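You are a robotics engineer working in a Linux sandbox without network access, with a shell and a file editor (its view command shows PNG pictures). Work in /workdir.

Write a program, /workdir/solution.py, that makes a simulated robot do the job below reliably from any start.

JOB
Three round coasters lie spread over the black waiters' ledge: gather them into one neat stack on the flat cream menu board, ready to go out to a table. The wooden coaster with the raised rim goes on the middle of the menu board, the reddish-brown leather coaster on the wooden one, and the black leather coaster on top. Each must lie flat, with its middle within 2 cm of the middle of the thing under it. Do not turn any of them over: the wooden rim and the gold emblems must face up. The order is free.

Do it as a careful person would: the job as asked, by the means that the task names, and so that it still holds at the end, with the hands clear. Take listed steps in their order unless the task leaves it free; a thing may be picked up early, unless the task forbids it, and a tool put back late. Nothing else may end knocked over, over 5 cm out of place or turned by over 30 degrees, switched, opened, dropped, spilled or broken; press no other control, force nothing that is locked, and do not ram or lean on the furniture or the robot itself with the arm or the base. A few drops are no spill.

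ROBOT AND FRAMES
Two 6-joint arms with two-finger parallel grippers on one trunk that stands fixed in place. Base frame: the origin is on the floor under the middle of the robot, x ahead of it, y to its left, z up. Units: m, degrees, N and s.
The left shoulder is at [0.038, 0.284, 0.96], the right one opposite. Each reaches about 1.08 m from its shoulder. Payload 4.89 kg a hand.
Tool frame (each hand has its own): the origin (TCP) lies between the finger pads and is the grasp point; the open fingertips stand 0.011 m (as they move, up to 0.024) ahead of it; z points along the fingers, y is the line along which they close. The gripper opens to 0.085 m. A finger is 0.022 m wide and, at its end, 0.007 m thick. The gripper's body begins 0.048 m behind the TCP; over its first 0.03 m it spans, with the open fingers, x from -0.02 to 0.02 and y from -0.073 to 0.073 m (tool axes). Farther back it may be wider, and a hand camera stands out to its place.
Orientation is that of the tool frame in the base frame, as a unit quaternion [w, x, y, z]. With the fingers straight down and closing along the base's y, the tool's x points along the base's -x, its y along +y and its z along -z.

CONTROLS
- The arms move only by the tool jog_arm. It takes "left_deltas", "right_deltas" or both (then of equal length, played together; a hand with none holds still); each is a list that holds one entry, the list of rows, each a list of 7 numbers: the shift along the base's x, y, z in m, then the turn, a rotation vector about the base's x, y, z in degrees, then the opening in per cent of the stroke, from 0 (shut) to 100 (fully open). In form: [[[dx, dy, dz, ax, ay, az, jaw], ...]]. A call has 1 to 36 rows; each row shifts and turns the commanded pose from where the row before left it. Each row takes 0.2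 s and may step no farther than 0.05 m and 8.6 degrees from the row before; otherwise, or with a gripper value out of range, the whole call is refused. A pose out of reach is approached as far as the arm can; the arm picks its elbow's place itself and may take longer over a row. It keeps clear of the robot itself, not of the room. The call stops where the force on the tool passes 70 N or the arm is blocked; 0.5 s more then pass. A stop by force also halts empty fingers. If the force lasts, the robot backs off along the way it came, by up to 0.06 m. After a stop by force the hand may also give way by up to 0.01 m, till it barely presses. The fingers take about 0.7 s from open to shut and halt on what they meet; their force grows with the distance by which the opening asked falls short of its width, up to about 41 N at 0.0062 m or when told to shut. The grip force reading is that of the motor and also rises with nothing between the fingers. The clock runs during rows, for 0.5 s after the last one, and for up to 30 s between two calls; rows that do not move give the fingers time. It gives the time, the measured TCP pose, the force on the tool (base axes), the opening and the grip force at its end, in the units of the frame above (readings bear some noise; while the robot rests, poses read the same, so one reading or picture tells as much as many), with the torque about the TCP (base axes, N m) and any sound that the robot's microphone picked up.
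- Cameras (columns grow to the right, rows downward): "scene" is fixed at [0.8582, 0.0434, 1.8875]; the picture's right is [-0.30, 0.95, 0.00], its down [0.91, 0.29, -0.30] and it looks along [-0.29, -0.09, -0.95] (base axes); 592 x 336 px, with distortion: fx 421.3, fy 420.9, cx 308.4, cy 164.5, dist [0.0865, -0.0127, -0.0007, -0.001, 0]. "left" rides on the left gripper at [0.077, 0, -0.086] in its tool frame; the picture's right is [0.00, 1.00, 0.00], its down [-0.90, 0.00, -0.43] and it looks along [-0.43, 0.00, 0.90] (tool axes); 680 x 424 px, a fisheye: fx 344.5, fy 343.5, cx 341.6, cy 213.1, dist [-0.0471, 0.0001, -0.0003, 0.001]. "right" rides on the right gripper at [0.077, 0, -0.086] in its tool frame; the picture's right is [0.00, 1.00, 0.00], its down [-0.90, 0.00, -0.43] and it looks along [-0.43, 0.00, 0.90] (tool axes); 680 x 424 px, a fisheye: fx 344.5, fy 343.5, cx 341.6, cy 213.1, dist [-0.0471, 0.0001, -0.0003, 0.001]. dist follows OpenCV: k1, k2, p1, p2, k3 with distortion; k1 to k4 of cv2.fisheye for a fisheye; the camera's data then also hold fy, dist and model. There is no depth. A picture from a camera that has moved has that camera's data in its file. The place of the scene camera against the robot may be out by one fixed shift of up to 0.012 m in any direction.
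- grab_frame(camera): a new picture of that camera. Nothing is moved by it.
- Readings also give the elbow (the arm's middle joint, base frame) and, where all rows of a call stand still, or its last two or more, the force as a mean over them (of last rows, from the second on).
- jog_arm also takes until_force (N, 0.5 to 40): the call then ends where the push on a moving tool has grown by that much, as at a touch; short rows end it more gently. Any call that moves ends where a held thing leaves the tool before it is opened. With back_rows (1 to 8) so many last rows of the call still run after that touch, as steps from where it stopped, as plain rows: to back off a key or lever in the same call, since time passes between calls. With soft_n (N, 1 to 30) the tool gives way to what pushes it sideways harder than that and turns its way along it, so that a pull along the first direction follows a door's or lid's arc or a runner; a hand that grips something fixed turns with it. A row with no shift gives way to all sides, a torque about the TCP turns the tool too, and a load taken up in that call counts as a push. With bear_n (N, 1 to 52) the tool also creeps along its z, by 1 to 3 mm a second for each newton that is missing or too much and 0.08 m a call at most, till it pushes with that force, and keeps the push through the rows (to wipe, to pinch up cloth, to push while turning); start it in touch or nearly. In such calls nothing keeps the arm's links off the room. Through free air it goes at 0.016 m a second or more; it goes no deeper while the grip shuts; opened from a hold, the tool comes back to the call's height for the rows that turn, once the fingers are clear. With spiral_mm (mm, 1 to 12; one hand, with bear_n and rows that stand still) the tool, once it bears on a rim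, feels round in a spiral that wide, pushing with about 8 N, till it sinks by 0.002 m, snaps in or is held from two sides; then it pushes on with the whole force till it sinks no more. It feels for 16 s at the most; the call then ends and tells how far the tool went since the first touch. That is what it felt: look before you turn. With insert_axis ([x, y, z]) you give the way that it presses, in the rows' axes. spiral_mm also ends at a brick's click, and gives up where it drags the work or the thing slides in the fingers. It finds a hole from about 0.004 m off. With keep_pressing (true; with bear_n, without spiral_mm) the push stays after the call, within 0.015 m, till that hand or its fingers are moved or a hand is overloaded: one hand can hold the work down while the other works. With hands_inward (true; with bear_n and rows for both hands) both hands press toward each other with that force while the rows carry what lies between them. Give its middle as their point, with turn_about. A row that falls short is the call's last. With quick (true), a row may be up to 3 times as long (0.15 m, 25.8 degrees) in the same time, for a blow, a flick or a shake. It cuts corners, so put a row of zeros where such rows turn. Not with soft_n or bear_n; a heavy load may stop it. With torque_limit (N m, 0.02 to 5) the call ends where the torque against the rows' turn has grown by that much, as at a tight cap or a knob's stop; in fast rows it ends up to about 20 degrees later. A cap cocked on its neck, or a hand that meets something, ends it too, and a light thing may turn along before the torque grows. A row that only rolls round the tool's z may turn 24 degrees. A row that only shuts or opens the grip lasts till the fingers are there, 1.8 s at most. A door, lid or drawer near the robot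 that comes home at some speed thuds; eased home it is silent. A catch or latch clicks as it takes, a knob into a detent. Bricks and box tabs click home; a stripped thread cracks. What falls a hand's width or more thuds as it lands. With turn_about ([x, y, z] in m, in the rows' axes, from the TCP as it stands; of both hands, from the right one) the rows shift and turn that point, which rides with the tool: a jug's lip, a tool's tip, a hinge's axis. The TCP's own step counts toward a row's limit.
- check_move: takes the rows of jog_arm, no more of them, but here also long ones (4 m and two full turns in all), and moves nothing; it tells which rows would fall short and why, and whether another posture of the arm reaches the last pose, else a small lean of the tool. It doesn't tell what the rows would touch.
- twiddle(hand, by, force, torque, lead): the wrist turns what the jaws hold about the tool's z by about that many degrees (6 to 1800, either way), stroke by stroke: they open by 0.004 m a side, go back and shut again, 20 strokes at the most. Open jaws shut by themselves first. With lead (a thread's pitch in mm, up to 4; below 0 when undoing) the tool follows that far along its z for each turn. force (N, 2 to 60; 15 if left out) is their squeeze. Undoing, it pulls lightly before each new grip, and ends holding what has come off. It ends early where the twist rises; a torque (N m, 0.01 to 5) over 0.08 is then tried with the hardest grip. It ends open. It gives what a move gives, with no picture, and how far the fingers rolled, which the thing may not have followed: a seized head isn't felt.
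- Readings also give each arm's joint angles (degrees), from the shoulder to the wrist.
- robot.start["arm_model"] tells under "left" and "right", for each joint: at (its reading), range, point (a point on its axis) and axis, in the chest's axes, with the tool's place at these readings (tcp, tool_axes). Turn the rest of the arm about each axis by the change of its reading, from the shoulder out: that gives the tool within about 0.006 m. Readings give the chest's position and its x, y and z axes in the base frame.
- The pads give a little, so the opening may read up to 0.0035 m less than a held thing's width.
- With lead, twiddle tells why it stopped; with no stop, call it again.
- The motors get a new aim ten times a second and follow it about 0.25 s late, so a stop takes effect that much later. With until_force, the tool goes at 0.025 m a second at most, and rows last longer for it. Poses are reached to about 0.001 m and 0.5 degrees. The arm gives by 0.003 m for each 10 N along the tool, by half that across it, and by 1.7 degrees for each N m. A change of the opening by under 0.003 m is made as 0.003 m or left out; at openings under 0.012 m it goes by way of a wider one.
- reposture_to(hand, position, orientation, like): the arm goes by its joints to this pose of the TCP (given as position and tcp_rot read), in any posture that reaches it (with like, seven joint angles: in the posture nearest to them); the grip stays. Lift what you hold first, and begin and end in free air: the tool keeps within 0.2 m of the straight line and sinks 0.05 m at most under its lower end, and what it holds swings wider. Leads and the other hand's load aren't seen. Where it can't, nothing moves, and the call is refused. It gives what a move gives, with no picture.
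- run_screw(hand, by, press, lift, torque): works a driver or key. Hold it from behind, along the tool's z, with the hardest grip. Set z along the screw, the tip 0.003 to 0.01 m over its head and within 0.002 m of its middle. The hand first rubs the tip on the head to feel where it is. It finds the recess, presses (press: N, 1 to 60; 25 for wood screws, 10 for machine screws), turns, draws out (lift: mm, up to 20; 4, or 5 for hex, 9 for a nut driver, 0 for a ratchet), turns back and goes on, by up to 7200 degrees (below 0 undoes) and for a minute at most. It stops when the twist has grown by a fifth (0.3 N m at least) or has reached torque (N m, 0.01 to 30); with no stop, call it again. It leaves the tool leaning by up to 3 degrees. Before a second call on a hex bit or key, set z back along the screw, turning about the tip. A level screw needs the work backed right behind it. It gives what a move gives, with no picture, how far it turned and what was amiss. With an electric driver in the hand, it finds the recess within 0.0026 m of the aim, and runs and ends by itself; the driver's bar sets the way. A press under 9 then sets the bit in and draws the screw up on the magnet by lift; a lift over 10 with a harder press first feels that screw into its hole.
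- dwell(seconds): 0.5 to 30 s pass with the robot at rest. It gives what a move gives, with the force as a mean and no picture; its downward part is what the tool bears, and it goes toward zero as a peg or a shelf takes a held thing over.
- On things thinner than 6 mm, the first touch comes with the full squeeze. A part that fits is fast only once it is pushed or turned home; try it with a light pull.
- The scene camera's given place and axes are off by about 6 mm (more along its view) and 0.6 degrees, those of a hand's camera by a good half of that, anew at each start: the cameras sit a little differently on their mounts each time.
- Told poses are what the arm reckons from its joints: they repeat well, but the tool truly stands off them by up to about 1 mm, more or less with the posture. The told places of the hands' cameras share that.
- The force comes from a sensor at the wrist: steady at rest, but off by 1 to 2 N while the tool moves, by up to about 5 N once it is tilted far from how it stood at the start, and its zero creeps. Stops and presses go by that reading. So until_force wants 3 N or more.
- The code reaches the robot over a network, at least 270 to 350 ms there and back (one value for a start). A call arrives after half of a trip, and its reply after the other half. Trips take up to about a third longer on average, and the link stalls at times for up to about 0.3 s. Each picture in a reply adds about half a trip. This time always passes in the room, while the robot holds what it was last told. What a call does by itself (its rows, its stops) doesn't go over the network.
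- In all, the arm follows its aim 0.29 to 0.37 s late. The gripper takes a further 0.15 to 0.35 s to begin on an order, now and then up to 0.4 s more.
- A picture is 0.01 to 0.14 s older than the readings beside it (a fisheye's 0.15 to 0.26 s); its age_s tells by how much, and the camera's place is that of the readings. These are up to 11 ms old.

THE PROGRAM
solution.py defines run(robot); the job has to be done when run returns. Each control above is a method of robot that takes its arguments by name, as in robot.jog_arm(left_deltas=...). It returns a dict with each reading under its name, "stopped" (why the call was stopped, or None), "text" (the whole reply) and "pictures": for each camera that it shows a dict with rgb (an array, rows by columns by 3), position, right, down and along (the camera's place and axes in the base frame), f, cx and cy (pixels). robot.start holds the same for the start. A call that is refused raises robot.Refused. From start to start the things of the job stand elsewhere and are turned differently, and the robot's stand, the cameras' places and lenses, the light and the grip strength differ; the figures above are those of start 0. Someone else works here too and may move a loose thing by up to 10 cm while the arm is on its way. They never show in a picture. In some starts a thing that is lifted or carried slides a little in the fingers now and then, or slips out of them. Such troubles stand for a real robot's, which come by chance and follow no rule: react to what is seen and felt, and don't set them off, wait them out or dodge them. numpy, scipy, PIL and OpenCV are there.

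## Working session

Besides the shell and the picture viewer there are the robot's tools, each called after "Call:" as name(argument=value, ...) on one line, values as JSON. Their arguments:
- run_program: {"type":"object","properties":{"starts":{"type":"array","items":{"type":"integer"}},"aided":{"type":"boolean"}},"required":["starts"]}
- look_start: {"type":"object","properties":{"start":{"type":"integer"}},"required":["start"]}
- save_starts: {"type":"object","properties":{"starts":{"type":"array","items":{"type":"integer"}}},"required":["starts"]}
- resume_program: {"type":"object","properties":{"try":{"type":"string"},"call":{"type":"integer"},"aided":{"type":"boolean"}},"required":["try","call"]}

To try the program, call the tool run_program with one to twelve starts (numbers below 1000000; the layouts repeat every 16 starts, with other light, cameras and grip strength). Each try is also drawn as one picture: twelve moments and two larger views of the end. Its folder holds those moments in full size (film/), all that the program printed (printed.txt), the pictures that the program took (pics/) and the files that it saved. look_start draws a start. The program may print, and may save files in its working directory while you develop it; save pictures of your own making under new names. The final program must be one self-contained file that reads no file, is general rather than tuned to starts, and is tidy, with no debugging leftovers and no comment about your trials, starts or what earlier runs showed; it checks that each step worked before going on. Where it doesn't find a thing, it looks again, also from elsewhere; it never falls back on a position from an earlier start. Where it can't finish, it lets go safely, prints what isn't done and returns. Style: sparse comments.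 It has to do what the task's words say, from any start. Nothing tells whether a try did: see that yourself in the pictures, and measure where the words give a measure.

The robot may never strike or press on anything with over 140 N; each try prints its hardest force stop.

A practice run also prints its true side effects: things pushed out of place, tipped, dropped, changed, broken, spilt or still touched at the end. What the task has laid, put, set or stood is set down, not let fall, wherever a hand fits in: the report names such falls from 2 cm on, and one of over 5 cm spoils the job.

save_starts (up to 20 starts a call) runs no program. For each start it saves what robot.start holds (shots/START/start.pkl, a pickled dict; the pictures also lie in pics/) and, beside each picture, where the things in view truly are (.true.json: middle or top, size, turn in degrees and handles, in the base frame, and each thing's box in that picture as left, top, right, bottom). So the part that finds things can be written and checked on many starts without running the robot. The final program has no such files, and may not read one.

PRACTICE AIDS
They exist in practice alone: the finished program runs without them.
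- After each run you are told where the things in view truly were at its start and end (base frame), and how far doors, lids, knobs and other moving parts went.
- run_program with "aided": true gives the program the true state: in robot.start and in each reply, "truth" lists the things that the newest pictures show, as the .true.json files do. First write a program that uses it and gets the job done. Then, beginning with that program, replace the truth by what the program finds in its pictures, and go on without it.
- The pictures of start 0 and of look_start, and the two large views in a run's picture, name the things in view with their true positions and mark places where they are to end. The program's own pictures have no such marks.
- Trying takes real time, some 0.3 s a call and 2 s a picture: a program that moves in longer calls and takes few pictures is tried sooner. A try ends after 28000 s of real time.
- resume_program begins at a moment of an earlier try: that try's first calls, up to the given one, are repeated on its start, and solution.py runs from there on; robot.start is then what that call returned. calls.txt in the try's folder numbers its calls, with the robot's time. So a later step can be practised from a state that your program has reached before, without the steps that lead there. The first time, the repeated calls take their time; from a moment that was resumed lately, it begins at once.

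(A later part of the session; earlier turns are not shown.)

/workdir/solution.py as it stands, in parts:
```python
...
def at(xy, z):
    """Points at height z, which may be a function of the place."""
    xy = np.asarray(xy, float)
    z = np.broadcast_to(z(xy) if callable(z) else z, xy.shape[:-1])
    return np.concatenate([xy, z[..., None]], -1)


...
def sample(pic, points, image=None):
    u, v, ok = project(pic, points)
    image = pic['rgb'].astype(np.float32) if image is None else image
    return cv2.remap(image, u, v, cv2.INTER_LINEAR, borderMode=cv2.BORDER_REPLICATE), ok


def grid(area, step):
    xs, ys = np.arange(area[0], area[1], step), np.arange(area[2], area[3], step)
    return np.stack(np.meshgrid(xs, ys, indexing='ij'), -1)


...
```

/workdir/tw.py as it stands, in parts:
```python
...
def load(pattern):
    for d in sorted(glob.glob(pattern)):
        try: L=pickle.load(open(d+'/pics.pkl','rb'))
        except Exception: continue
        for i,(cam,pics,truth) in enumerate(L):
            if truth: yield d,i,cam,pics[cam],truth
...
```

View /workdir/runs/028_start1005/film.png

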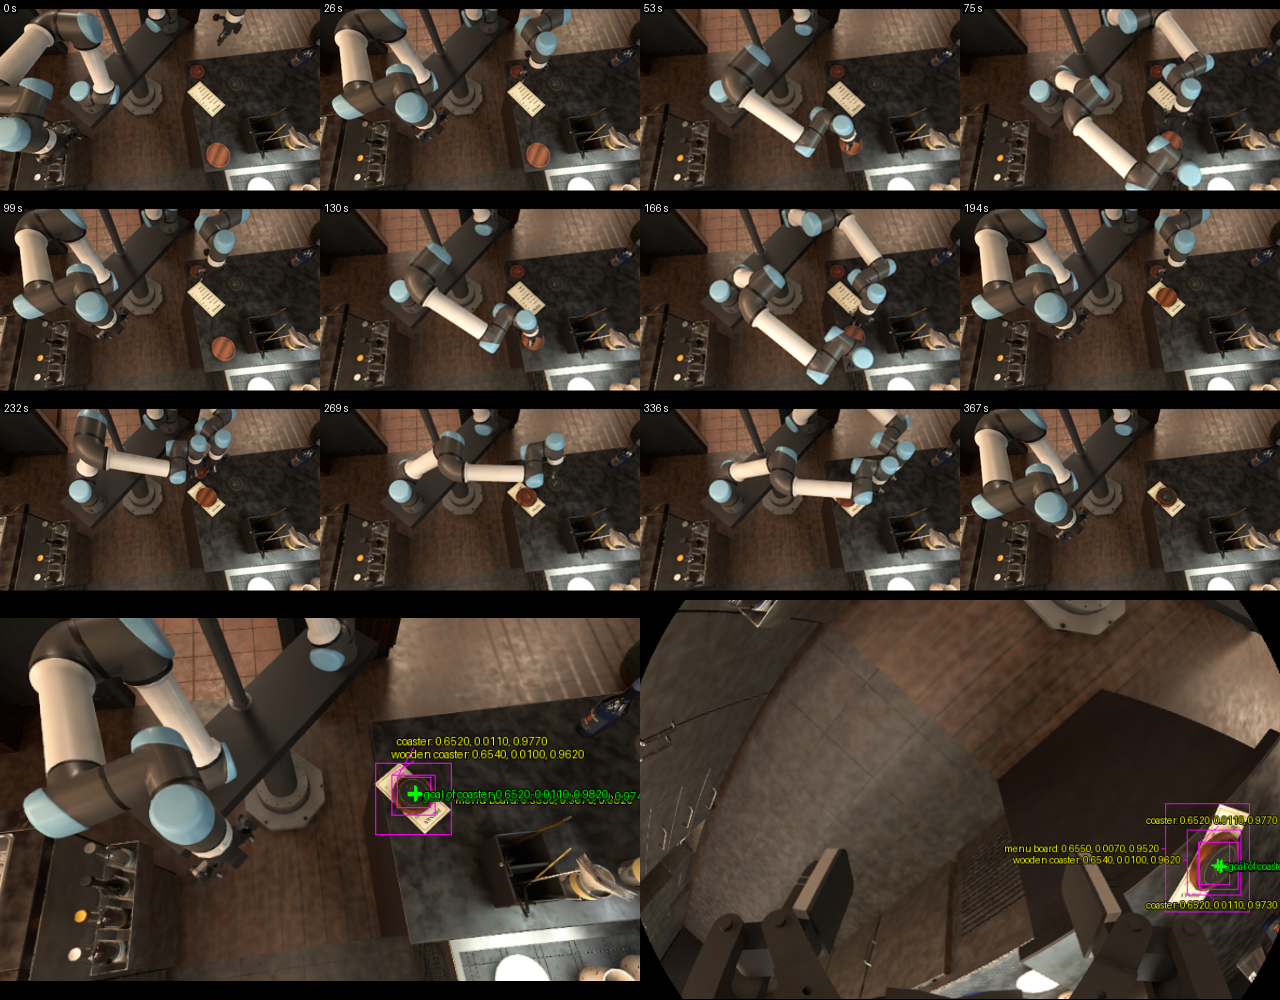

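View /workdir/runs/028_start1004/film.png

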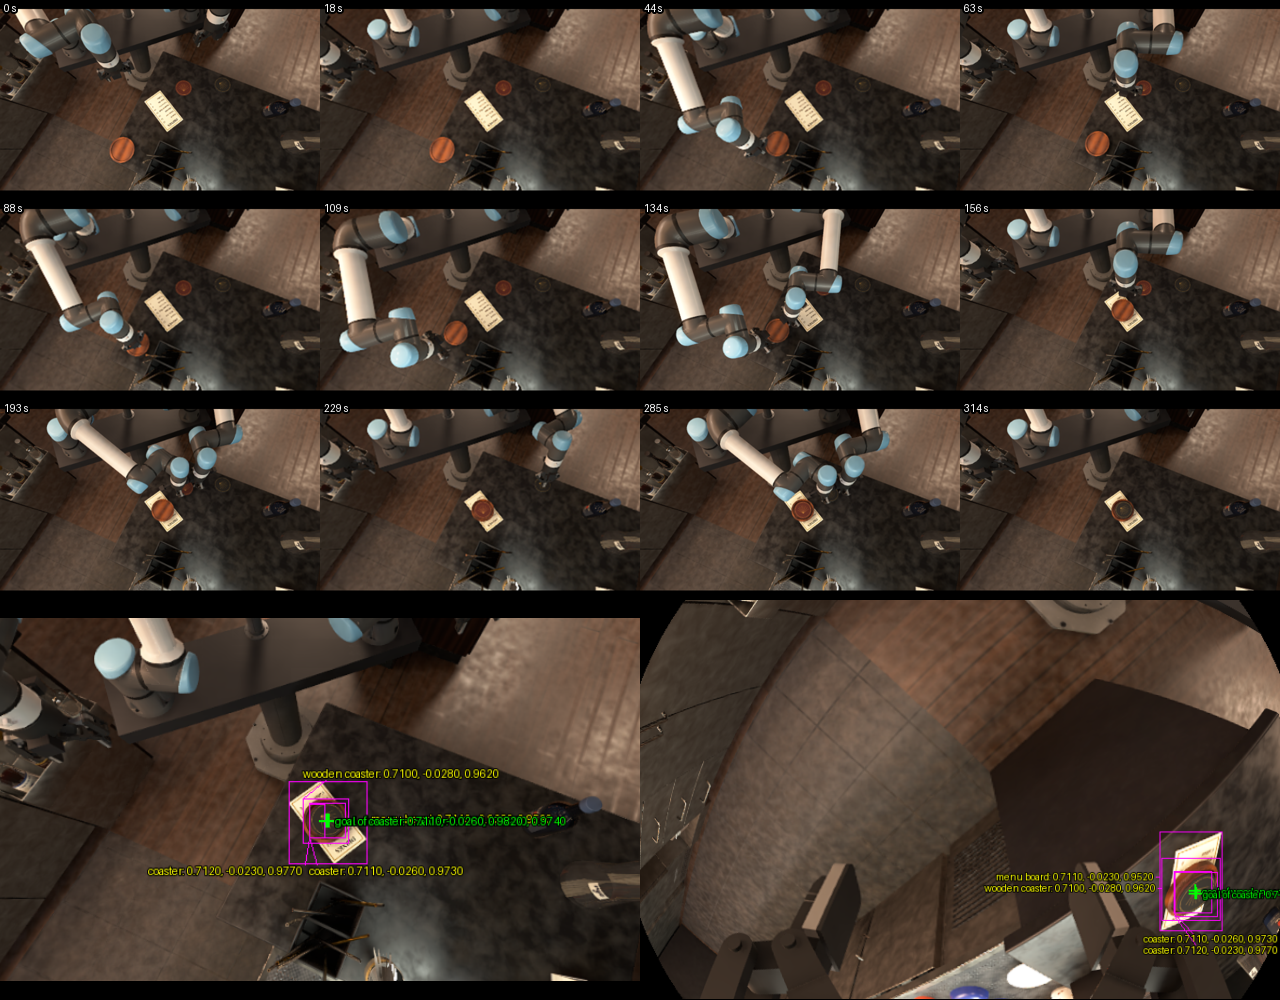

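```bash
cd /workdir; md5sum solution.py; ls runs/029_start1015 runs/029_start1015/pics | tail -14; cat runs/02[89]_*/printed.txt | sort | uniq -c
python3 - <<'E'
import numpy as np
E={1000:[(.693,.026),(.692,.026),(.693,.027),(.693,.029)],1001:[(.702,.076),(.7,.081),(.698,.078),(.696,.081)],1002:[(.638,.015),(.637,.013),(.639,.014),(.638,.014)],
1003:[(.594,-.035),(.597,-.031),(.593,-.033),(.592,-.032)],1004:[(.71,-.028),(.711,-.023),(.711,-.026),(.712,-.023)],1005:[(.654,.01),(.655,.007),(.652,.011),(.652,.011)],
1006:[(.7,-.022),(.702,-.019),(.698,-.02),(.698,-.017)],1007:[(.676,.047),(.676,.045),(.674,.048),(.673,.049)],1008:[(.632,-.063),(.634,-.062),(.633,-.061),(.633,-.057)],
1009:[(.799,.037),(.794,.039),(.801,.036),(.802,.037)],1010:[(.67,-.088),(.67,-.086),(.669,-.087),(.667,-.086)],1011:[(.666,-.009),(.665,-.004),(.664,-.01),(.664,-.01)],
1012:[(.832,.026),(.83,.026),(.832,.027),(.831,.03)],1013:[(.67,.037),(.668,.039),(.665,.038),(.664,.04)],1014:[(.726,.034),(.727,.034),(.726,.035),(.729,.037)],1015:[(.781,.073),(.782,.071),(.78,.071),(.781,.071)]}
import glob,json,cv2
from PIL import Image
import solution as S
tiles=[];worst=0
for s,(w,b,r,k) in E.items():
    w,b,r,k=map(np.array,(w,b,r,k)); o=[1000*np.linalg.norm(x) for x in (w-b,r-w,k-r)]; worst=max(worst,*o)
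    d=glob.glob(f'runs/02[89]_start{s}')[0]
    fs=sorted(f for f in glob.glob(d+'/pics/*') if f.endswith(('left.png','right.png','left.jpg','right.jpg')))
    row=[]
    for f in fs[::-1]:
        pic=json.load(open(f.rsplit('.',1)[0]+'.json')); pic['rgb']=np.array(Image.open(f).convert('RGB')); pic.setdefault('f',pic.get('fx'))
        g=S.grid((w[0]-.075,w[0]+.075,w[1]-.075,w[1]+.075),.0007)
        rgb,ok=S.sample(pic,S.at(g,.975)); break
    t=(255*(rgb/255)**.7).astype(np.uint8).copy(); cv2.putText(t,str(s),(2,14),0,.5,(0,255,0),1); tiles.append(t[:214,:214])
    print(s,np.round(o,1),f.split('/')[-1])
print('worst mm',worst)
Image.fromarray(np.vstack([np.hstack(tiles[i:i+4]) for i in range(0,16,4)])).save('v/final_closeups.png')
E
```

```text
8d11132d1c0ce9754956a39b32f813d0  solution.py
148_left.json
148_left.png
161_left.json
161_left.png
164_left.json
164_left.png
165_right.json
165_right.png
179_scene.json
179_scene.png
188_left.json
188_left.png
189_scene.json
189_scene.png
     16 Done: the black coaster on the reddish-brown coaster.
     16 Done: the reddish-brown coaster on the wooden coaster.
     16 Done: the wooden coaster on the menu board.
      2 wooden coaster: a finger met something on the way down; looking again
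      1 wooden coaster: it is no longer where it was; looking again
      2 wooden coaster: its top is not felt where it should be; looking again
1000 [1. 1. 2.] 160_left.png
1001 [5.4 4.5 3.6] 162_left.png
1002 [2.2 1.4 1. ] 185_left.png
1003 [5.  2.2 1.4] 163_left.png
1004 [5.1 2.2 3.2] 161_left.png
1005 [3.2 2.2 0. ] 183_left.png
1006 [3.6 2.8 3. ] 144_left.png
1007 [2.  2.2 1.4] 145_left.png
1008 [2.2 2.2 4. ] 149_left.png
1009 [5.4 2.2 1.4] 163_left.png
1010 [2.  1.4 2.2] 163_left.png
1011 [5.1 2.2 0. ] 181_left.png
1012 [2.  1.  3.2] 161_left.png
1013 [2.8 5.1 2.2] 145_left.png
1014 [1.  1.  3.6] 161_left.png
1015 [2.2 2.2 1. ] 188_left.png
worst mm 5.385164807134509
```

View /workdir/v/final_closeups.png

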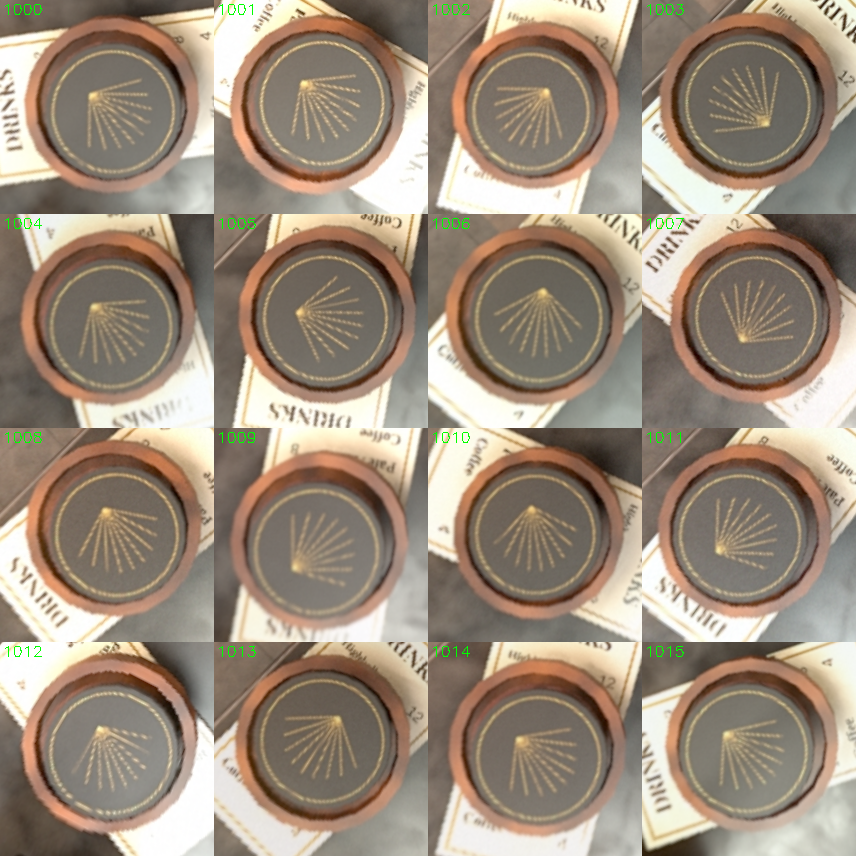

